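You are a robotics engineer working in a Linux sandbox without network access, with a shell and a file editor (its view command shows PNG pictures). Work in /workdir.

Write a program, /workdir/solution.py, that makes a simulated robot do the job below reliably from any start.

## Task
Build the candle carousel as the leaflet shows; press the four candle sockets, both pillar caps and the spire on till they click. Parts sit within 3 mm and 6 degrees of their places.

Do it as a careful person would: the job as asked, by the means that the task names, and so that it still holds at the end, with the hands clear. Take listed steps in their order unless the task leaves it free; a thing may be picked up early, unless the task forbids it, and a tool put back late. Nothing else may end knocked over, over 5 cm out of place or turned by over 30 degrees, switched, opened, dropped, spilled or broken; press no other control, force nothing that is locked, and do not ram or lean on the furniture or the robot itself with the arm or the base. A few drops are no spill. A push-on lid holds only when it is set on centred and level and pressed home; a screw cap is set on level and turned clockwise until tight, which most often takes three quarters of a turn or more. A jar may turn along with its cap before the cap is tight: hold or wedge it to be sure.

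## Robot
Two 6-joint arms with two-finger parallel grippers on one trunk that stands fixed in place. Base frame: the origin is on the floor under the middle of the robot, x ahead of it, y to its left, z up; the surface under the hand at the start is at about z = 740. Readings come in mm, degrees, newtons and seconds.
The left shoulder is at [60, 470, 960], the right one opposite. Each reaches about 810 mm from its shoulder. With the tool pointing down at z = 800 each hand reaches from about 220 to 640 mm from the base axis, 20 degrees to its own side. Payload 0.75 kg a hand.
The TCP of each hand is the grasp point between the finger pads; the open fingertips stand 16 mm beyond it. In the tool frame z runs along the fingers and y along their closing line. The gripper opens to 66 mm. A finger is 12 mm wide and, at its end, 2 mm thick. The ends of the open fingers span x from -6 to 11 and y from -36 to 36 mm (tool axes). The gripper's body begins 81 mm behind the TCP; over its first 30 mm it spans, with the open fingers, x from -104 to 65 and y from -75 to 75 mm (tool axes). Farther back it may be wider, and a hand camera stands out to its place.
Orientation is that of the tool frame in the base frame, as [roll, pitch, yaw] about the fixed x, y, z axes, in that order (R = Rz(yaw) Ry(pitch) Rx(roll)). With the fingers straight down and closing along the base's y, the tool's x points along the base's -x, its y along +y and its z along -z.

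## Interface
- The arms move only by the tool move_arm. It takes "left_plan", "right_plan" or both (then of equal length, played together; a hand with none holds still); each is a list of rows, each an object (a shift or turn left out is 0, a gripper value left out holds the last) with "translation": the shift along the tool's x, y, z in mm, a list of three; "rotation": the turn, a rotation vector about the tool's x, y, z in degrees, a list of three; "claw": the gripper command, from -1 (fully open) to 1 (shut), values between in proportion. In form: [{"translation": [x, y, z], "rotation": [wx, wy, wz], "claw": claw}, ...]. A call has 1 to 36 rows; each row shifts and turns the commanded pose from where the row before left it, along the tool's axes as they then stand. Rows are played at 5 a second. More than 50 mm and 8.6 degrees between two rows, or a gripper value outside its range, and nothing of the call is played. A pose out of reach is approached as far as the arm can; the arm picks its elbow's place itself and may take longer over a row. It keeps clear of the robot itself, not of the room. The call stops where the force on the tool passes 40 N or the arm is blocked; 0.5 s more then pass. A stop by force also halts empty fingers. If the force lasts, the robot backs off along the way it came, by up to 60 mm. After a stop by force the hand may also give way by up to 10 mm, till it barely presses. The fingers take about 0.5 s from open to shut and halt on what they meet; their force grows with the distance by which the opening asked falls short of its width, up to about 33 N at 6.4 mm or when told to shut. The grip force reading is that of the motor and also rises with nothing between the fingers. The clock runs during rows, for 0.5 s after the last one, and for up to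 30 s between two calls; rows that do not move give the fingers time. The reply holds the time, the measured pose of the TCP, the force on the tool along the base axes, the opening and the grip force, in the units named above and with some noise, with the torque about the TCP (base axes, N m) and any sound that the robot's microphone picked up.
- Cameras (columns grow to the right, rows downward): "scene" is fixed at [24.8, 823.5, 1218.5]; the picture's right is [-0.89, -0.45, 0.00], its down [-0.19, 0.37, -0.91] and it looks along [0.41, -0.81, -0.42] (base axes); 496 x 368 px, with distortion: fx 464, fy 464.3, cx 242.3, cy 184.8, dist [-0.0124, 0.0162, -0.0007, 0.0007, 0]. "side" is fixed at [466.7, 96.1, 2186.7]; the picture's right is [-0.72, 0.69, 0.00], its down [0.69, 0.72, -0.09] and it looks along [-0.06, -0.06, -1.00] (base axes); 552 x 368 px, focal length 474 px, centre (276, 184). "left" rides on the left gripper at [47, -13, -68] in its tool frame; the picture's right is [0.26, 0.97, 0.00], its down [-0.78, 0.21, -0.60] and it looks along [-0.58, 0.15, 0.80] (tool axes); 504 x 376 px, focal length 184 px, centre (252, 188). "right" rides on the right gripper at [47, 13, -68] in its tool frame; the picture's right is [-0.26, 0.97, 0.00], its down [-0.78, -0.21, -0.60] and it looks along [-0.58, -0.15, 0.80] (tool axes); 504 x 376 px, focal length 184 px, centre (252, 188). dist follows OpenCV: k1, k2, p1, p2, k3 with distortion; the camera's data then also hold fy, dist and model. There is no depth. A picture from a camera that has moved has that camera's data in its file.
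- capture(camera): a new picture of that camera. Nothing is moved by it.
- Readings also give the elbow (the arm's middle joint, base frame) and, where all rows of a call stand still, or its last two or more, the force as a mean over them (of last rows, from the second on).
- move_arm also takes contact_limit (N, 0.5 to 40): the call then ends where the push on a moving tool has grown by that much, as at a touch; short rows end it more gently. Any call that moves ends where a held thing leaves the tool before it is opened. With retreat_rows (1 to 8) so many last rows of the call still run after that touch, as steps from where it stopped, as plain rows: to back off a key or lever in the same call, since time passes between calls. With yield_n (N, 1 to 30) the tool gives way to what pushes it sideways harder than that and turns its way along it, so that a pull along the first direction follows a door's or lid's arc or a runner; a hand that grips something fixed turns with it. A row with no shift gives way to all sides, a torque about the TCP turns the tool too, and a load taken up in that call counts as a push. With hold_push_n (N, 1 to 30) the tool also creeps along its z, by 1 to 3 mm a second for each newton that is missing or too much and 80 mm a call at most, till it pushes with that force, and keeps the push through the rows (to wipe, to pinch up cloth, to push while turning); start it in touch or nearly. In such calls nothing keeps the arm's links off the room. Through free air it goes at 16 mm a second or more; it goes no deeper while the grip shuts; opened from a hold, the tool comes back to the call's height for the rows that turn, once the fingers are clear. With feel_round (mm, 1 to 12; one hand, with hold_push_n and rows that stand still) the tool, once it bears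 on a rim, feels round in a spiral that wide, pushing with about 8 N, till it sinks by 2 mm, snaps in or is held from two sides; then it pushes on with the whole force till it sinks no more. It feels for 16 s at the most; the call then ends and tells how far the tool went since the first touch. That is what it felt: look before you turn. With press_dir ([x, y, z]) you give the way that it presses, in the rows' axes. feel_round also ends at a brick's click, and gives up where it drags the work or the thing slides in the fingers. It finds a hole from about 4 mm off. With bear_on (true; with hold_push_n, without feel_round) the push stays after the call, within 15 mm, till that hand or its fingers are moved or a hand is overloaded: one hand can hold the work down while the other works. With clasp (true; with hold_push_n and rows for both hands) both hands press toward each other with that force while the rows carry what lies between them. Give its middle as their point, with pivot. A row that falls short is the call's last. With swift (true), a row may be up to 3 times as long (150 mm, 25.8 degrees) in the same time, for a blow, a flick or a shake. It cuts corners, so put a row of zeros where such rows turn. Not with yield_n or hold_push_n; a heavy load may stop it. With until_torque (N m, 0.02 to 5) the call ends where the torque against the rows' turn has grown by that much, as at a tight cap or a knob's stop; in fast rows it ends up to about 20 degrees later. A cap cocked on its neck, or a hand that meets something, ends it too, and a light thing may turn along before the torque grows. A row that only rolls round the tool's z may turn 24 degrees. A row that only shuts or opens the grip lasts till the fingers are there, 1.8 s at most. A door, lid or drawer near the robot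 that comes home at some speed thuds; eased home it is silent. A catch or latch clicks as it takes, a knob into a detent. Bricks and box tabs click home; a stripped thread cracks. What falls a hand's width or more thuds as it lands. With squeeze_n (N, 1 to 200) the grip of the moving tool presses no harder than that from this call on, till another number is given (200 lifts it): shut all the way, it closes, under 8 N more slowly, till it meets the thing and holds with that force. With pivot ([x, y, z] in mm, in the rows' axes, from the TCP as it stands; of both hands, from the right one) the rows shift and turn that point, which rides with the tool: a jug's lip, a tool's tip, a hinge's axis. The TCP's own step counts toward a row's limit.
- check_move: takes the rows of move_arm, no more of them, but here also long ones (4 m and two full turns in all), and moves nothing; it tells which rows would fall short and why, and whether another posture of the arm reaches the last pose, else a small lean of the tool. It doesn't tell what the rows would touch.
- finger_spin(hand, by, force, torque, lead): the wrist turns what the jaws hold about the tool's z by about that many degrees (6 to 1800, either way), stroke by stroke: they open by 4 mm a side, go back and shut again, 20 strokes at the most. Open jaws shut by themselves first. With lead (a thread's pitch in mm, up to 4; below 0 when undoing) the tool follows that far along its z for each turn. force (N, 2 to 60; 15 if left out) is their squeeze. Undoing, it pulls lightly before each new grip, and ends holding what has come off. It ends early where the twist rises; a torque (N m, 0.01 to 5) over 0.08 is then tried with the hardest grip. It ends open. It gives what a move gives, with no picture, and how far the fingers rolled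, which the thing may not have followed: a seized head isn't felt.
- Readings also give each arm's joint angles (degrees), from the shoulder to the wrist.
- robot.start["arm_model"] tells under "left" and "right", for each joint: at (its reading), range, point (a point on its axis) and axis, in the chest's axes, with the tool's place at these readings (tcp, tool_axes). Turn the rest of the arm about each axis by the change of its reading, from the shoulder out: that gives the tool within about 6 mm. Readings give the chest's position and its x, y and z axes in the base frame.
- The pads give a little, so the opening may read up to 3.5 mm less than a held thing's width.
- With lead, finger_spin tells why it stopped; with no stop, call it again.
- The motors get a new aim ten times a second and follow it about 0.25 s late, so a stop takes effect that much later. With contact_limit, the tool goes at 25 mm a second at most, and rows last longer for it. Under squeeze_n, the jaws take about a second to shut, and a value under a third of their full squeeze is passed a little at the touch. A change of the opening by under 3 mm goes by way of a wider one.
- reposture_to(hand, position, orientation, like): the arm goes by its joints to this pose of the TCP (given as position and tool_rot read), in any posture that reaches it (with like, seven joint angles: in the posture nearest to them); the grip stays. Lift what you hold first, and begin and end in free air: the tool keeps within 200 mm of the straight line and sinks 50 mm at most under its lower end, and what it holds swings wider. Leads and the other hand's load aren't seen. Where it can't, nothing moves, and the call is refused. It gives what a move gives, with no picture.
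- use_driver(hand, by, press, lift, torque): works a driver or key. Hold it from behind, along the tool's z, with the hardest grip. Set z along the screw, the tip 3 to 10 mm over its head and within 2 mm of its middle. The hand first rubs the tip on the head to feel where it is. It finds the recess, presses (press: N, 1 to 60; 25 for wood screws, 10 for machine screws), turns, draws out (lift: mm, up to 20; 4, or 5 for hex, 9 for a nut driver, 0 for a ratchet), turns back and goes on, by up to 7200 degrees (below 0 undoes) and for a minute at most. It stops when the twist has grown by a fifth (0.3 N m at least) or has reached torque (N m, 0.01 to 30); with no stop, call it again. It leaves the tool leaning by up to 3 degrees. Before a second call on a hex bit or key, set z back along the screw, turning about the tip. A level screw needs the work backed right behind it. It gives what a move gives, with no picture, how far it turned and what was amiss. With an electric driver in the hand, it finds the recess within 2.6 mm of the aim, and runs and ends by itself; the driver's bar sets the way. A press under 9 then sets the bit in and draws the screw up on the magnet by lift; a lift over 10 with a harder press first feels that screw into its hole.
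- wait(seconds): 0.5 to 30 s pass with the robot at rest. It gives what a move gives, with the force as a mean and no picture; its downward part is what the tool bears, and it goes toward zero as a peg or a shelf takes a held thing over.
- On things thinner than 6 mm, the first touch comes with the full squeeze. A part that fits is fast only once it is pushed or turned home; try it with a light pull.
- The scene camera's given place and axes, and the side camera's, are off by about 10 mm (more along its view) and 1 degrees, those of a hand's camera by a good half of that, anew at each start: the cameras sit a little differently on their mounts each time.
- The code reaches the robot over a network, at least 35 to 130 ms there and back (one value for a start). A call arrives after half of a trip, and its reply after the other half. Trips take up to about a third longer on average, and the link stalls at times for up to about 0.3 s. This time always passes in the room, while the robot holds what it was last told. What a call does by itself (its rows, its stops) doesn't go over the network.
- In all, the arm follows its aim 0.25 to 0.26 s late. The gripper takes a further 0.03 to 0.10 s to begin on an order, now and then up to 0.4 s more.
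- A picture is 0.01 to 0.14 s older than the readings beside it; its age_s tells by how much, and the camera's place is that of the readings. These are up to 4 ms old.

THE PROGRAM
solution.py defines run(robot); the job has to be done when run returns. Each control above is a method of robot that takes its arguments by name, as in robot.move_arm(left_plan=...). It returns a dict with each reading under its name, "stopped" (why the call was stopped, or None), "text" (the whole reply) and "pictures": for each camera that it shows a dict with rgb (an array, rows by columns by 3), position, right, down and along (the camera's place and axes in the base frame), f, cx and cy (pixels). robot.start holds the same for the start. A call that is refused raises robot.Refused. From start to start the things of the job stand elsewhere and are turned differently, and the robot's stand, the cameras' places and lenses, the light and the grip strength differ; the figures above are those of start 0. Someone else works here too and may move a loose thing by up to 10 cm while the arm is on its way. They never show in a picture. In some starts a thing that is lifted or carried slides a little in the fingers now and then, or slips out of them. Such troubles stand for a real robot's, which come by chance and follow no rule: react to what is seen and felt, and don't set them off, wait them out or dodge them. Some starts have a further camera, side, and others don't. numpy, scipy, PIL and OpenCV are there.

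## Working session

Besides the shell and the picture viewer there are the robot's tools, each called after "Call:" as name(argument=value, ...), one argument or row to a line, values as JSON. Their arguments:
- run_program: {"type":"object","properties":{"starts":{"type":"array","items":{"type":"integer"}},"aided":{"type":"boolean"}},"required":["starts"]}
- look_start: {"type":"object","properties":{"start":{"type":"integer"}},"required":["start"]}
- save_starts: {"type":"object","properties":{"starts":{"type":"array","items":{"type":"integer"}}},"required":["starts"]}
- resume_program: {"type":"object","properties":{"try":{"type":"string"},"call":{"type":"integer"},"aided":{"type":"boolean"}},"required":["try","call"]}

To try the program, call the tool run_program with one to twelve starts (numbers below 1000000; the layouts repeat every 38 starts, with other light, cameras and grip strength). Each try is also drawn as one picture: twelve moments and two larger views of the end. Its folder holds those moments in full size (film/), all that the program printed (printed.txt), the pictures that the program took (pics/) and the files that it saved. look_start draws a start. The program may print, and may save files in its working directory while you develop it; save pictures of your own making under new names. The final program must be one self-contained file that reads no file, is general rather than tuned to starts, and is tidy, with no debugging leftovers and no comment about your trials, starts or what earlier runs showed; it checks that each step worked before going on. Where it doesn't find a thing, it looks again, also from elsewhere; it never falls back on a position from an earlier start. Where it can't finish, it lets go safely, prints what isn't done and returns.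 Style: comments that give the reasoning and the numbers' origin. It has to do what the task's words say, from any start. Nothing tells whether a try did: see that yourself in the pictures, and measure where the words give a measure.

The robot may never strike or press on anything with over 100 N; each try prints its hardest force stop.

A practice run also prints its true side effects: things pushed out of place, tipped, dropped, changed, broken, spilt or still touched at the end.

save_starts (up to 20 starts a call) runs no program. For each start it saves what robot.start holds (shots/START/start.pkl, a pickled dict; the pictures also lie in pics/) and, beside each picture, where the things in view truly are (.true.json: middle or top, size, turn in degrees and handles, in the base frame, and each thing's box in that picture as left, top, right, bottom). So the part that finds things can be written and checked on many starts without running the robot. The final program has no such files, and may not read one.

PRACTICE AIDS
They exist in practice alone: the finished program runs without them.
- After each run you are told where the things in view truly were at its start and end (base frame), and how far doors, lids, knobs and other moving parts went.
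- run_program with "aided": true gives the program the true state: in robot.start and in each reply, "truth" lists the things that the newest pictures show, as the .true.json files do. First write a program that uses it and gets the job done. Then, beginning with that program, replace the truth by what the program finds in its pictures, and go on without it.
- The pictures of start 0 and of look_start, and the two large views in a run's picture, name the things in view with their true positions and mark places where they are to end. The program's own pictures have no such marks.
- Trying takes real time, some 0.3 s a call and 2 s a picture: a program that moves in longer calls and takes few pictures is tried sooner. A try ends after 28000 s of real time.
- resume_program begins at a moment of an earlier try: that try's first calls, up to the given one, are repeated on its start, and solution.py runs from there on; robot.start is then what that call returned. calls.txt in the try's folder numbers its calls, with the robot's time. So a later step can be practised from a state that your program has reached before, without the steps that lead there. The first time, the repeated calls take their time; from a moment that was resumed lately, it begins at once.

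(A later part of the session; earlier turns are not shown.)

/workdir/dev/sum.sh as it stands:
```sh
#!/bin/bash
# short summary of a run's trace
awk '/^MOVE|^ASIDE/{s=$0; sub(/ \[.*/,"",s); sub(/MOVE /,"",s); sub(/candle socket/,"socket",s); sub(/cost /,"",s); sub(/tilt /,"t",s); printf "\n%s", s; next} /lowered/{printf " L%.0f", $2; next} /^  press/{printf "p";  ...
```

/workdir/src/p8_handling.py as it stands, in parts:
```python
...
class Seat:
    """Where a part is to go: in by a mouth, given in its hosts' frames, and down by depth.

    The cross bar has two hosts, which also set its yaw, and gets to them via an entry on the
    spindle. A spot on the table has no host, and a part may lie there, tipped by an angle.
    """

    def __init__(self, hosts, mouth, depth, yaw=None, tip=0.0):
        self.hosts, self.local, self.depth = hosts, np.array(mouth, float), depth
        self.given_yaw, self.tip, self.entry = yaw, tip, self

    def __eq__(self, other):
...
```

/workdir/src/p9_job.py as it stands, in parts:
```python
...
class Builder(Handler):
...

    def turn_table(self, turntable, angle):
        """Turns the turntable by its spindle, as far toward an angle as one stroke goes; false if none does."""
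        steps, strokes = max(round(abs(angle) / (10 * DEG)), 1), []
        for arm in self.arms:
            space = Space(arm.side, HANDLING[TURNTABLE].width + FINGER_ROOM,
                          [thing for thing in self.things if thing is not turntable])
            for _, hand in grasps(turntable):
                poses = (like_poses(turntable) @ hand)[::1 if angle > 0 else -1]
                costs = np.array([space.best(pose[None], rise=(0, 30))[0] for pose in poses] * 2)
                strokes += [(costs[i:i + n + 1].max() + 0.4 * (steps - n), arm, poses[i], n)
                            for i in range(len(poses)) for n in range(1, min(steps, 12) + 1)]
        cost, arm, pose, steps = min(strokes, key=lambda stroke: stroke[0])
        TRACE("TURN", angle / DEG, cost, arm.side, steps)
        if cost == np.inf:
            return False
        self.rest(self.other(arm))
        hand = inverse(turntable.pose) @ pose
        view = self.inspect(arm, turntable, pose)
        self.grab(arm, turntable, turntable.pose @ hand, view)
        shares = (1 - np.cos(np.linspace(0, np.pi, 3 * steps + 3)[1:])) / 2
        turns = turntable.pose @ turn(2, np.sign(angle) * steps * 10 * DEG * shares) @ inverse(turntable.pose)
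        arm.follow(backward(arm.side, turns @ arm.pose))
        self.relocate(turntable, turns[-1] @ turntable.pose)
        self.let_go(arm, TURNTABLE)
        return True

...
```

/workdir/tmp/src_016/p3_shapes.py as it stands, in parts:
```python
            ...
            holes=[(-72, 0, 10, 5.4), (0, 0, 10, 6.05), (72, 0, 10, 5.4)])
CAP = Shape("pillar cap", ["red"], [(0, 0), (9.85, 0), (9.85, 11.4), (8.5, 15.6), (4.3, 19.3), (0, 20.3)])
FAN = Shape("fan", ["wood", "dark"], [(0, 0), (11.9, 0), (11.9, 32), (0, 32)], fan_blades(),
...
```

```bash
cd /workdir && cat dev/show.py; for r in runs/016_* runs/017_*; do awk '/^MOVE|^ASIDE/{t=($2=="tree"); s=$0; sub(/ \[.*/,"",s); sub(/.*tilt /,"",s); sub(/ASIDE.*/,"A",s)} t&&/  shut/{printf "t%s w%.1f ", s, $2} t&&/lowered/{printf "L%.0f ",$2} t&&/^PLACED/{printf "%s| ", $NF}' $r/trace.txt; echo; done
```

```text
"""show.py RUN NAME HALF pics... : crops around the held (or the named, nearest to the gripper) thing with the model drawn"""
import sys; sys.path.insert(0,'/workdir/dev')
from lab import *
L=load(sys.argv[1]); name=sys.argv[2]; half=float(sys.argv[3]); ims=[]; N=[int(n) for n in sys.argv[4:]]
for n in N:
    e=L[n]; v=vw(e); T=things_of(e); tips=[origin(forward(s,e['reading'][s]+e['errors'][s][:6])) for s in SIDES]
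    t=min([t for t in T if name in t.shape.name],key=lambda t:min(norm(t.middle-p) for p in tips))
    c=carry(t.pose,float(os.environ.get('Z',0))*UP)
    ims.append(draw(v,[] if os.environ.get('BARE') else [t]+[o for o in T if o is not t and norm((o.middle-c)[:2])<90],T,size=int(os.environ.get('S',320)),around=c,half=half*v.focal/norm(c-origin(v.pose)),text='%d %s'%(n,e['h'])))
sheet(ims,min(len(N),int(os.environ.get('C',4))))
tA w19.1 L0 t38 w17.6 L6 0| t38 w7.4 t46 w19.5 L0 L6 0| t46 w7.0 t38 w19.5 L6 0| 
tA w19.4 L-2 L6 t38 w19.1 L6 0| t46 w19.6 L9 0| t46 w19.6 L6 0| 
t38 w19.4 L8 0| t38 w19.4 L7 0| t38 w7.0 t46 w19.4 L7 0| 
t46 w19.6 L7 0| t46 w7.6 t46 w19.8 L2 L7 0| t46 w7.5 t54 w19.7 L7 0| 
t38 w19.7 L6 0| t38 w19.4 L-3 L6 0| t38 w7.5 t46 w19.4 L7 0| 
t38 w19.5 L8 0| t38 w19.5 L7 0| t38 w7.5 t46 w19.5 L1 L1 L1 L6 0| 
tA w19.7 L-0 L6 t38 w19.6 L9 0| t46 w19.7 L9 0| t38 w19.5 L7 0| 
tA w19.4 L-3 L8 t38 w19.5 L8 0| t38 w19.2 L7 0| t38 w7.4 t46 w19.5 L8 0| 
t40 w19.8 L7 0| t43 w22.7 t43 w19.4 L10 20| t43 w7.6 t40 w19.4 L7 0| t40 w7.6 t46 w19.4 L6 0| 
t40 w19.4 L7 0| t43 w19.6 L12 15| t43 w7.4 t43 w7.0 t55 w19.4 L7 0| t43 w19.4 L11 13| 
t40 w19.5 L10 19| t40 w19.5 L7 0| t43 w19.5 L9 0| 
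t40 w19.3 L8 0| t40 w19.3 L7 0| t43 w19.6 L10 0| 
t40 w19.6 L8 0| t40 w19.6 L9 0| t40 w7.0 t40 w19.6 L9 17| t40 w7.0 t40 w19.6 L7 0| 
t43 w19.9 L10 0| t40 w19.6 L9 0| t40 w7.6 t40 w19.6 L9 0| 
tA w19.6 L-1 tA w19.6 L-2 L5 t40 w22.8 t40 w24.5 t40 w19.6 L7 0| t43 w19.6 L5 0| t40 w19.6 L6 0| 
tA w19.6 L-2 L7 t40 w19.6 L8 0| t40 w19.6 L8 0| t43 w19.6 L8 0| 
t43 w19.4 L7 0| t43 w19.4 L8 0| t43 w7.4 t22 w14.3 t22 w24.2 t22 w19.4 L-1 t43 w19.4 L8 0| 
tA w19.5 L-1 t43 w19.5 L10 20| t43 w7.6 t30 w19.5 L-1 t40 w19.5 L8 10| 
t43 w19.5 L11 6| t43 w6.9 t46 w19.5 L10 0| t46 w7.6 t40 w19.5 L7 0| t40 w7.6 t40 w19.5 L8 0| 
t40 w19.4 L7 0| t40 w19.4 L7 0| t40 w6.9 t40 w7.1 t46 w19.6 L8 0| 
```

```bash
cd /workdir && awk '/^MOVE tree/{c++} c==1' runs/017_start119/trace.txt | grep -v "viewpoint\|inch" | sed -n '/lowered/,/PLACED/p'; grep -h "^PLACED" runs/017_*/trace.txt | awk '{n=$2; if($3!~/^\[/)n=n$3; for(i=1;i<=NF;i++) if($i=="True"||$i=="False"){l=$(i-1); r=$i}; t=($(NF-1)=="tilt")?$NF:"-"; if (t>2||l>3.5||r=="False") print n,l,r,t}' | sort | tr '\n' ';'; cat tmp/g2.py
```

```text
  lowered 9.63 of 6 [5.9 1.8 -9.6] False 7.22
  #73 left
  #74 right
   carrier [-0.2 0.4 -0.3 0.2 0.0 -0.1] 0.86
   gauge 0.39 [45.7 93.2] off [0.2 1.3 -1.5] lean 4.12 None
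PLACED tree [0.2 1.3 -1.5] 4.12 True truth [450.0, 25.0] z [770.0, 831.0] tilt 19
candle 3.55 False 0;candle 4.14 True 3;candle 4.93 True 5;candlesocket 3.14 True 3;candlesocket 3.90 True 0;candlesocket 4.05 True 0;candlesocket 4.88 True 0;candlesocket 5.25 True 5;candlesocket 5.31 True 0;pillarcap 3.63 True -;pillarcap 3.75 True -;tree 14.33 False 17;tree 2.54 False 20;tree 4.12 True 19;tree 4.58 False 15;tree 4.89 False 20;tree 6.51 False 6;tree 6.99 False 13;tree 8.73 False 10;import sys; sys.path.insert(0,'/workdir/tmp')
from g1 import *
import lab, g1
g1.DEPTH[TREE]=6
LOG=[]; lab.TRACE=lambda *a: LOG.append(a)
class H(Handler):
    def __init__(s,e):
        s.things,held=scene(e); s.base=s.things[0]; s.arms=[FA(x,e['errors'][x]) for x in SIDES]; s.A={a.side:a for a in s.arms}
        for t in s.things: t.built=bool(t.seat)
        for t in s.things:
            if t.shape in STOCK:
                for o in s.things:
                    if not o.support and any(o.shape is sh and norm(origin(o.pose-t.pose@sl))<12 for sh,sl in STOCK[t.shape]): o.support=t
        for a in s.arms:
            a.reading=e['reading'][a.side]
            if e['grip'][a.side]: a.held=s.things[e['grip'][a.side][0]]; a.grip=e['grip'][a.side][1]; a.held.pose=a.pose@a.grip
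    def picture(s,arm): return vw([e for e in s.pair if e['h']==arm.side][0],s.A)
    def watch(s,*a): pass
run=sys.argv[1]; L=load(run); n=0; last=None; out=''
for l in open(f'/workdir/runs/{run}/trace.txt'):
    B=re.findall(r'\[([-\d. ]+)\]',l)
    if l.startswith('MOVE'):
        print(out); name=re.match(r'MOVE (.*) (left|right)',l); side=name.group(2); name=name.group(1); mouth=np.array(B[-1].split(),float); src=np.array(B[0].split(),float); out=name[-6:]; last=1
    if l.startswith('  #'): n=int(l.split()[0][1:])
    if l.startswith('  shut') and last:
        for k in (n-1,n):
            h=H(L[k]); part=min([t for t in h.things if t.shape.name==name],key=lambda t:norm(origin(t.pose)-src)); v=vw(L[k],h.A); LOG.clear()
            if k<n:
                if part.support: ok=h.measure_carrier(carrier_of(part),[v]); out+=' carrier %.2f'%LOG[-1][-1]
            else: ok=h.measure(part,[v],9); out+=' grab %s %.2f %.2f |'%('' if ok else 'FAIL',LOG[-1][2],LOG[-1][4])
    if l.startswith('PLACED'):
        h=H(L[n]); h.pair=L[n-1:n+1]; part=min([t for t in h.things if t.shape.name==name],key=lambda t:norm((origin(t.pose)-mouth)[:2])); LOG.clear()
        if part.seat:
            part.built=False
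            try: ok=h.sits_right(h.A[side],part)
            except Lost: ok='LOST'
            out+=' sits %s c%.2f %s off %s lean %.1f'%(ok,LOG[0][-1],LOG[-1][2].round() if ok!='LOST' else '',(origin(part.pose)-part.seat.home).round(1),lean(part.pose)/DEG)
print(out)
```

```bash
cd /workdir && awk '/^MOVE/{c++} c==1' runs/017_start118/trace.txt | grep -v "viewpoint\|inch\|#\|carrier" | sed -n '/lowered/,/PLACED/p' | cut -c1-120; grep -B22 -A12 "fell short" runs/017_start123/trace.txt | grep -v "viewpoint\|#\|carrier" | cut -c1-220
```

```text
  lowered -0.65 of 8 [1.3 -0.7 0.6] False 4.70
   gauge 0.41 [78.4 96.7] off [-1.9 0.8 13.4] lean 1.22 [0.1 0.1 -0.1 0.4 0.1 -0.2]
  stir [0.5 -1.1 -2.1]
  stirred [-2.1 2.4 -5.1]
  lowered 4.99 of 8 [0.5 -0.7 -5.0] False 0.64
  press 0 [0.5 -0.7 -5.2] False 5.20
  press 1 [-0.5 0.5 -5.5] False 5.70
  press 2 [-1.0 1.0 -5.9] False 8.33
  press 3 [-1.5 1.6 -7.0] False 12.91
  press 4 [-1.8 1.4 -8.0] False 16.92
  press 5 [-1.2 1.4 -9.3] False 18.25
  press 6 [-0.9 1.0 -9.7] False 23.59
  press 7 [-1.1 1.1 -9.8] False 24.11
   gauge 0.44 [83.0 96.6] off [-0.0 -0.5 2.0] lean 8.26 None
  travel left [380.0 470.0 1000.0] gap 18.27 miss [0.3 -0.7 0.1 -0.2 0.0 0.4]
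  travel right [405.6 -100.6 826.9] gap 33.16 miss [-1.8 -1.2 -0.2 -0.2 0.3 0.1]
   gauge 0.29 [90.8 97.9] off [-0.2 -0.7 2.4] lean 7.75 None
  travel right [380.0 -470.0 1000.0] gap 36.21 miss [-0.1 0.3 -0.1 0.1 0.2 0.1]
  travel left [447.0 -24.6 806.8] gap 21.95 miss [0.5 -0.3 1.1 0.0 -0.2 -0.2]
   measure candle socket 0.47 [1.1 -0.2 -1.6] 0.85
   measure candle socket 0.48 [0.1 -0.1 -0.1] 0.86
  shut 16.60 moved [0.2 -0.9 -0.4]
  press 0 [0.7 -1.2 -7.4] False 6.67
  press 1 [0.7 -1.1 -7.5] False 10.99
  press 2 [0.9 -1.0 -7.6] False 14.09
  press 3 [0.8 -0.8 -7.7] False 16.96
  press 4 [0.3 0.1 -8.1] False 19.57
  press 5 [-0.4 1.1 -8.8] False 21.88
  press 6 [-1.2 2.8 -10.9] False 24.33
  press 7 [-1.3 2.7 -11.0] False 26.16
   gauge 0.54 [88.6 93.6] off [0.3 -1.5 1.2] lean 7.43 None
  travel left [447.9 -23.5 805.4] gap 16.38 miss [0.6 -0.8 1.8 -0.2 0.0 0.2]
   measure candle socket 0.51 [-0.3 -0.2 -0.0] 0.84
   measure candle socket 0.51 [0.0 -0.0 -0.0] 0.85
  shut 16.60 moved [-1.0 -0.4 -1.9]
  press 0 [-0.8 -2.4 -6.9] False 7.08
  press 1 [-0.8 -2.2 -7.0] False 12.00
  press 2 [-1.5 -0.6 -7.2] False 14.56
  press 3 [-2.2 0.2 -7.5] False 16.18
  press 4 [-2.5 1.4 -7.6] False 14.51
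  press 5 [-2.4 1.4 -7.7] False 15.28
  press 6 [-2.4 1.3 -7.8] False 20.76
  HEARD snap 197
  press 7 [-2.2 0.9 -9.1] True 22.71
   gauge 0.54 [88.1 91.6] off [0.4 -1.2 0.4] lean 3.90 None
PLACED candle socket [0.4 -1.2 0.4] 3.90 True truth [308.0, 342.0] z [750.0, 776.0] tilt 0
   gauge 0.43 [71.1 92.2] off [-1.3 2.3 12.0] lean 1.09 [-0.1 0.0 0.2 -0.8 0.3 -1.0]
    inch left want [1.3 -2.3 0.0] step [1.2 -5.1 5.2] miss [0.0 -0.2 -2.6]
    inch left want [0.0 -0.2 -2.6] step [0.1 0.6 -2.0] miss [-0.8 0.6 -3.4]
    inch left want [-0.8 0.6 -3.4] step [-0.4 -0.3 -3.2] miss [-0.7 0.7 -1.1]
    inch left want [-0.7 0.7 -1.1] step [0.5 0.3 0.9] miss [-0.7 0.8 -0.9]
    inch left want [-0.7 0.8 -0.9] step [0.2 0.1 0.1] miss [-0.6 0.6 -0.7]
    inch left want [-1.0 1.0 -1.7] step [-0.5 -0.1 -1.3] miss [-0.5 0.3 1.8]
    inch left want [-0.5 0.3 -1.7] step [0.1 -0.3 -1.3] miss [-0.4 0.2 -0.7]
    inch left want [-0.4 0.2 -2.4] step [-0.2 -0.0 -1.8] miss [-0.4 0.3 -2.4]
    inch left want [-0.4 0.3 -4.1] step [0.1 0.2 -2.0] miss [-0.8 0.6 -3.7]
  stir [0.8 -0.6 -0.3]
TEXT 146 move_arm left hand out of reach, approached as far as the arm can: row 4 (row 4: joint 2 at its end (1 is at the shoulder); short by 5.0 mm and 0.0 degrees) | left joints allow a turn about the tool's z of: [170
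  stirred [-1.4 1.1 -4.0]
    inch left want [1.4 -1.1 -1.7] step [1.0 0.5 -0.5] miss [1.5 -1.2 -1.6]
    inch left want [1.5 -1.2 -3.3] step [0.0 -0.0 -1.7] miss [1.5 -1.2 -3.3]
    inch left want [1.5 -1.2 -5.0] step [0.1 -0.1 -1.7] miss [1.5 -1.0 -4.4]
    inch left want [1.5 -1.0 -6.1] step [-0.1 0.1 -1.8] miss [1.5 -1.1 -5.2]
  lowered 5.61 of 8 [-1.5 1.1 -5.6] False 10.89
  HEARD snap 151
  press 0 [-2.1 1.7 -7.7] True 17.69
TEXT 152 move_arm left hand out of reach, approached as far as the arm can: row 1 (row 1: joint 2 at its end (1 is at the shoulder); short by 4.0 mm and 1.0 degrees) | left joints allow a turn about the tool's z of: [170
TROUBLE the left arm did not get there: it fell short
  travel right [380.0 -470.0 1000.0] gap 31.98 miss [0.0 0.3 1.1 -0.1 -0.2 -0.0]
  travel left [506.9 -60.2 797.7] gap 16.29 miss [0.8 -3.0 6.1 -0.6 -0.5 0.1]
  travel right [481.0 -191.3 874.3] gap 35.42 miss [1.5 1.1 3.1 0.4 -0.4 -0.1]
   gauge 0.48 [89.3 97.0] off [-0.3 0.5 3.0] lean 3.92 [-0.3 0.3 -0.0 2.4 2.8 1.0]
   gauge 0.41 [70.3 58.8] off [-0.7 3.9 4.8] lean 1.05 [0.1 -0.1 -0.2 0.2 -1.7 1.8]
```

```bash
cd /workdir && for r in runs/017_*; do dev/sum.sh ${r#runs/} | grep -v "^  !" | sed 's/ #.*//; s/ \(left\|right\) [0-9.]*//; s/pillar cap/cap/; s/cross bar/bar/; s/socket/so/; s/candle/ca/; s/turntable/tt/; s/ snap/!/g; s/ASIDE /A/' | grep -v "^tree" | tr '\n' '|'; echo; done
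```

```text
|Acap L1 L6|so t30... s L4p!pp.|so t30..... L7!pp.|so t22.. s! L8p.|so t12. s! L8p.|bush t12. L10.|tt t22. s L11.|pillar t36.. L14.|pillar t22.. L13.|ca t50.. L15.|ca t30. L15.|ca t36. L15.|ca t12.. L16.|bar t22.. L32. s L18.|cap t30.! L8p.|cap t12.! L9p.|fan t36. L-1. L40.|spire t22.! L8p.|
|so t22.. L-1. s L5pppppppp..pppppppp.ppppppp!p.|so t12.! L7p.|so t0. s! L8p.|so t0. s! L8p.|bush t30.. L10.|tt t22. L-1.. L11.|
|Abar L-0 L8|so t36.. s L5!pp.|so t22.. L4pppp!pp.|so t12. s L4pp!pp.|so t0.! L8p.|bush t12. s L9.|tt t22. L10.|pillar t36.. L13.|pillar t22.. L13.|ca t12.. L15|ca t30. L15.|ca t22. L14.|ca t30.. L15.|ca t12. L15.|bar t22. L35.. L18.|cap t30.! L9p.|cap t40. L8!pp.|fan t30.. L41.|spire t36..! L8p.|
|so t36.... s L6!p|so t22.. s L3p!pp.|so t12.. s L3ppp!pp.|so t0. s! L8p.|bush t22. s L10.|tt t22. L12.|pillar t43... s L14.|pillar t22. L11.|ca t50.. L15.|ca t22. s L16.|ca t30. L15.|ca t12. L15.|bar t22.. L36. L17.|cap t36.. L7!pp.|cap t12.! L8p.|fan t30. L40.|spire t30..! L8p.|
|Acap L1|Abar L1 L6|so t30.. s L4ppp!pp.|so t12.! L8p.|so t12.! L8p.|so t0. s L3ppp!pp.|bush t12. L10.|tt t30.. L11.|pillar t40.. s L2.... L13.|pillar t30.. s L13.|ca t12. L16|ca t30. L16.|ca t12. L15.|ca t12.. L15.|ca t0. L15.|bar t12.. L35... L19.|cap t30.! L8p..|cap t40...! L9p.|fan t22. L40.|spire t22..! L8p.|
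|Acap L0 L7|so t22.... s L2pppppp!pp.|so t0. L6!pp.|so t0. s L7!pp.|so t0. L7p!pp.|bush t22. L10.|tt t22.. L11.|pillar t43.. L11.|pillar t22.. L11.|ca t0. L15|ca t30.. s L15.|ca t0. L15.|ca t0. L15.|ca t0.. L15.|bar t30. L37. s L17.|cap t30..! L8p.|cap t12..! L8p.|fan t12. L40.|spire t36.! L8p.|
|Atree L-1|Atree L-2 L5|so t30.. s L4pppppp!pp.|so t12..! L8p.|so t0. s L5p!pp.|so t0.! L7p.|bush t12. L10.|tt t22.. L10.|pillar t30.. L12.|pillar t22. L13.|ca t12. L15|ca t22.. L16.|ca t30.. L16.|ca t12.. L-1. L15.|ca t0. L16.|bar t12.. L37. L18.|cap t22..! L8p.|cap t12..! L8p.|fan t22.. L40.|spire t30.! L8p.|
|Atree L-2 L7|so t30..! L7p.|so t22.. L5p!pp.|so t12. s L5ppp!pp.|so t0. s L7!pp.|bush t12. L10.|tt t22.. L12.|pillar t30.. L14.|pillar t30.. s L13.|ca t55.. s L15.|ca t22. L16.|ca t0. s L15.|ca t12.. L15.|bar t0 L0|bar t36.. L35. L19.|cap t22.! L8p.|cap t43. L7!pp.|fan t22. L38.|spire t22.! L8p.|
|Abar L1 L6|so t22. s L4ppp!pp.|so t12.! L8p.|so t12.. s L3ppp!pp.|so t0. L4p!pp.|bush t12. L10.|tt t22.. L10.|pillar t22.. L13.|pillar t22. L13.|ca t43. L15.|ca t12. L15.|ca t0. L15.|ca t0. L15.|bar t12. L35.. L18.|cap t30. L8!pp.|cap t12.! L8p.|fan t22.. L41.|spire t22.! L8p.|
|Atree L-1|Aspire L3|Acap L2 L7|so t22.! L8p.|so t22. L5p!pp.|so t12. s! L9p.|so t12. s L6!pp.|bush t12. L11.|tt t22. L11.|
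|Aspire L1|Acap L1|Acap L1 L6|so t22..! L8p.|so t12. s! L8p.|so t0.. s L6pp!pp.|so t0. L7p!pp.|bush t12. L10.|tt t22... L11.|pillar t30. s L12.|pillar t30. L13.|ca t0.. L15|ca t22.. L15.|ca t0.. L15.|ca t12.. L15.|ca t0. L15.|bar t30.. L35.. L19.|cap t22.! L7p.|cap t12.! L8p.|fan t22. L40.|spire t12.! L8p.|
|Abush L-0 L7|so t30... L5ppppp!pp.|so t22.. s L5!pp.|so t22.. s! L8p.|so t0. L6!pp.|bush t12. s L10.|tt t22. L11.|pillar t40.. L13.|pillar t22.. L11.|ca t12. L15|ca t30. L15.|ca t22.. L16..|ca t22.. L15.|ca t30. L16.|ca t0.. L15.|bar t22.... L34... L19.|cap t12..! L8p.|cap t40.! L8p.|fan t22. L40.|spire t30. s! L8p.|
```

```bash
cd /workdir && for r in runs/016_* runs/017_*; do awk '/^MOVE/{if(n>4)print s; n=0; s=$0; sub(/ \[.*/,"",s); sub(/MOVE candle /,"",s); sub(/cost [0-9.]* /,"",s)} /gauge/{g=$0; sub(/.*lean /,"",g); sub(/ .*/,"",g)} /stir|lowered|  press/{if($1=="press")n++; t=$0; sub(/^[^[]*/,"",t); sub(/\].*/,"]",t); s=s" "($1=="lowered"?"L(lean "g")":$1=="press"?"":"s")t} /HEARD/{s=s"!"}' $r/trace.txt; done | cut -c1-330
```

```text
socket left tilt 22 L(lean 0.65)[0.4 -1.1 -1.7] [0.4 -0.7 -4.0] [0.5 -0.7 -4.1] [0.5 -0.6 -4.4]! [-0.5 0.8 -7.6] [-0.3 0.8 -7.7]
socket left tilt 22 L(lean 0.63)[0.8 -0.6 -1.7] [1.4 -1.0 -2.3] [1.2 -0.9 -3.0] [1.5 -0.7 -3.5] [-1.2 0.9 -6.7] [-1.3 1.0 -7.1] [-1.4 1.0 -7.2] [-1.3 0.9 -7.7] [-1.3 1.0 -8.1]!
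socket left tilt 12 L(lean 0.33)[0.2 0.2 -2.0] [0.4 0.0 -2.3] [0.3 -0.0 -3.8] [0.2 0.3 -4.4]! [-0.2 0.7 -7.7] [-0.1 0.8 -7.8]
socket right tilt 30 L(lean 0.25)[0.9 1.6 -2.2] [0.7 1.3 -3.7] [0.7 1.3 -3.7] [0.5 0.9 -4.1]! [-1.2 -0.7 -7.7] [-1.2 -0.7 -7.8]
socket left tilt 22 L(lean 0.34)[0.3 0.0 -1.4] [0.7 -1.4 -2.2] [0.8 -1.2 -2.5] [0.6 -0.9 -3.6] [-0.5 2.0 -6.4] [-0.6 2.4 -6.7] [-0.5 2.3 -6.8] [-0.5 2.0 -6.9]! [-0.4 1.9 -8.1]
socket left tilt 0 L(lean 0.53)[0.4 -0.3 -2.5] [0.5 -0.5 -3.5] [0.4 -0.4 -4.4] [0.6 -0.4 -6.1]! [0.5 -0.1 -7.8] [0.0 0.3 -8.7]
socket right tilt 30 L(lean 0.39)[0.2 0.6 -1.2] [1.2 0.9 -1.7] [1.1 0.9 -2.0] [0.3 0.2 -3.3]! [-1.5 -1.2 -7.6] [-1.4 -1.1 -7.7]
socket left tilt 30 L(lean 0.31)[-0.3 0.0 -1.3] [0.1 -0.3 -3.1] [0.1 -0.1 -3.2] [-0.4 0.1 -6.4]! [-1.7 2.1 -8.1] [-1.6 2.0 -8.2]
socket left tilt 12 L(lean 0.34)[0.1 -0.4 -2.8] [0.9 -1.4 -3.8] [0.7 -1.2 -5.5] [0.5 -1.0 -6.1]! [-0.6 0.4 -8.9] [-0.5 0.4 -8.9]
socket right tilt 38 L(lean 1.18)[0.9 0.1 -0.9] [1.1 0.0 -2.0] [-0.1 -1.2 -3.3] [-0.1 -1.1 -3.8]! [-0.8 -1.6 -7.8] [-0.7 -1.5 -8.0]
socket left tilt 22 L(lean 0.56)[1.1 -1.7 -2.2] [1.5 -2.2 -2.9] [1.4 -2.4 -4.1] [0.9 -1.9 -5.4]! [-1.2 1.3 -7.5] [-1.0 1.2 -7.6]
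socket left tilt 0 L(lean 0.34)[0.3 -0.4 -1.3] [0.5 -0.5 -1.9] [0.4 -0.3 -3.3] [0.5 -0.4 -5.8]! [0.4 -0.2 -7.5] [0.2 -0.2 -8.2]
socket left tilt 38 L(lean 0.92)[1.2 -1.0 -1.7] [1.1 -1.2 -4.2] [0.3 -0.2 -4.7] [-1.2 2.0 -6.3]! [-2.1 2.9 -8.7] [-1.9 3.0 -8.9]
socket left tilt 22 L(lean 1.45)[0.7 -1.4 -2.1] [0.6 -1.4 -3.1] [0.6 -1.5 -4.3] [0.6 -1.4 -5.2]! [0.1 0.0 -7.7] [0.2 0.1 -7.8]
socket left tilt 22 L(lean 1.05)[0.5 -0.3 -1.8] [0.4 -0.4 -2.2] [0.3 -0.4 -3.1] [0.3 -0.4 -3.9] [-0.2 -0.2 -5.2]! [-2.0 1.2 -8.1] [-1.5 1.1 -9.0]
socket left tilt 0 L(lean 0.51)[1.1 -1.1 -2.8] [1.7 -1.9 -4.9] [1.6 -1.9 -5.3] [0.9 -1.0 -6.3]! [0.1 0.1 -8.7] [-0.2 0.4 -9.2]
socket left tilt 38 L(lean 0.47)[0.2 -0.5 -1.6] [0.5 -0.7 -2.1] [0.4 -0.6 -2.9] [-0.1 0.3 -4.4]! [-1.4 1.7 -7.3] [-1.4 1.7 -7.5]
socket left tilt 22 L(lean 0.88)[1.0 -1.4 -2.1] [1.0 -1.6 -2.4] [1.1 -1.5 -4.0] [0.5 -1.0 -6.6]! [-0.8 0.6 -8.0] [-0.8 0.7 -8.0]
socket left tilt 22 L(lean 1.22)[0.1 -0.1 -1.6] [1.4 -1.2 -2.6] [1.5 -0.9 -3.8] [0.2 -0.1 -6.2]! [-1.6 1.0 -7.1] [-1.6 1.1 -7.3]
socket left tilt 0 L(lean 0.22)[1.4 -1.6 -2.1] [1.8 -2.0 -2.4] [1.7 -2.0 -4.8] [1.0 -1.2 -5.2] [-1.2 1.1 -8.4]! [-1.3 1.5 -9.1] [-0.5 0.9 -10.6]
socket left tilt 22 L(lean 0.62)[1.3 -0.7 0.6] s[0.5 -1.1 -2.1] s[-2.1 2.4 -5.1] L(lean 1.22)[0.5 -0.7 -5.0] [0.5 -0.7 -5.2] [-0.5 0.5 -5.5] [-1.0 1.0 -5.9] [-1.5 1.6 -7.0] [-1.8 1.4 -8.0] [-1.2 1.4 -9.3] [-0.9 1.0 -9.7] [-1.1 1.1 -9.8] [0.7 -1.2 -7.4] [0.7 -1.1 -7.5] [0.9 -1.0 -7.6] [0.8 -0.8 -7.7] [0.3 0.1 -8.1] [-0.4 1.1 -8.8
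socket left tilt 22 L(lean 0.45)[1.4 -3.1 -3.5] [1.0 -2.7 -4.2] [-1.2 2.2 -5.8] [-1.0 1.9 -7.0] [-0.3 1.4 -8.3]! [-0.2 1.0 -11.1] [-0.1 0.6 -11.7]
socket left tilt 12 s[0.4 -0.2 -2.3] s[1.6 -1.1 -3.4] L(lean 1.61)[1.6 -1.1 -3.4] [1.5 -0.7 -4.9] [1.3 -0.7 -5.7] [0.8 -0.1 -6.8]! [0.4 0.3 -7.8] [-0.2 0.7 -8.3]
socket left tilt 30 s[0.9 -1.1 -1.9] s[-0.8 -0.0 -4.0] L(lean 0.96)[0.6 -1.3 -4.2] [1.0 -1.7 -4.4] [0.9 -1.6 -5.2] [-0.5 -0.1 -7.6]! [-0.7 0.4 -8.4] [-0.6 0.4 -8.5]
socket left tilt 0 s[0.6 -1.1 -1.4] s[1.1 -1.6 -2.7] L(lean 0.53)[1.2 -1.7 -2.9] [1.0 -1.2 -4.3] [0.9 -1.1 -4.3] [-0.2 -0.3 -4.5]! [-1.5 1.6 -7.6] [-1.5 1.5 -7.7]
socket left tilt 22 s[0.3 -0.7 -0.1] s[-2.4 0.6 -2.7] L(lean 0.86)[0.2 -1.3 -1.7] [0.7 -1.9 -2.4] [0.6 -1.9 -2.8] [-0.4 -0.5 -5.3] [-1.3 1.3 -7.5] [-1.5 1.4 -7.6] [-1.3 1.3 -7.8]! [-1.4 1.6 -10.7] [-1.2 1.4 -10.8]
socket left tilt 30 s[1.5 -1.7 -3.0] s[2.6 -3.0 -4.3] L(lean 0.30)[2.5 -3.0 -4.2] [1.0 -0.7 -4.3] [0.3 0.2 -4.5] [-0.3 0.9 -4.9] [-0.2 1.0 -5.4] [-1.0 1.7 -7.6] [-1.0 1.6 -7.7]! [-0.5 1.4 -8.4] [-0.5 1.4 -8.6]
socket left tilt 12 s[0.7 -1.3 -2.5] s[0.5 -1.4 -3.7] L(lean 0.42)[1.2 -2.9 -4.9] [0.9 -2.4 -5.0] [0.7 -2.0 -6.4] [0.1 -0.5 -7.1]! [-0.8 1.9 -8.9] [-0.8 1.9 -9.0]
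socket left tilt 22 s[1.4 -1.9 -3.1] s[-0.2 -0.1 -4.1] L(lean 1.14)[-0.2 -0.1 -4.1] [-0.6 0.4 -4.2] [-0.5 0.3 -4.3] [-0.6 0.4 -6.2]! [-0.7 0.4 -8.2] [-0.7 0.6 -8.4]
socket left tilt 12 s[0.8 -0.5 -2.3] s[1.0 -0.6 -3.1] L(lean 0.58)[1.0 -0.6 -3.1] [0.6 -0.2 -3.5] [0.6 -0.2 -3.7] [0.7 -0.2 -4.6]! [-0.0 0.4 -8.2] [0.1 0.5 -8.2]
socket left tilt 30 L(lean 1.31)[2.5 -3.0 -4.6] [2.0 -2.4 -4.6] [0.7 -0.5 -4.6] [-1.1 1.1 -5.8] [-1.6 1.8 -7.6] [-1.5 1.7 -7.9]! [-1.0 1.1 -9.0] [-0.7 0.7 -9.6]
```

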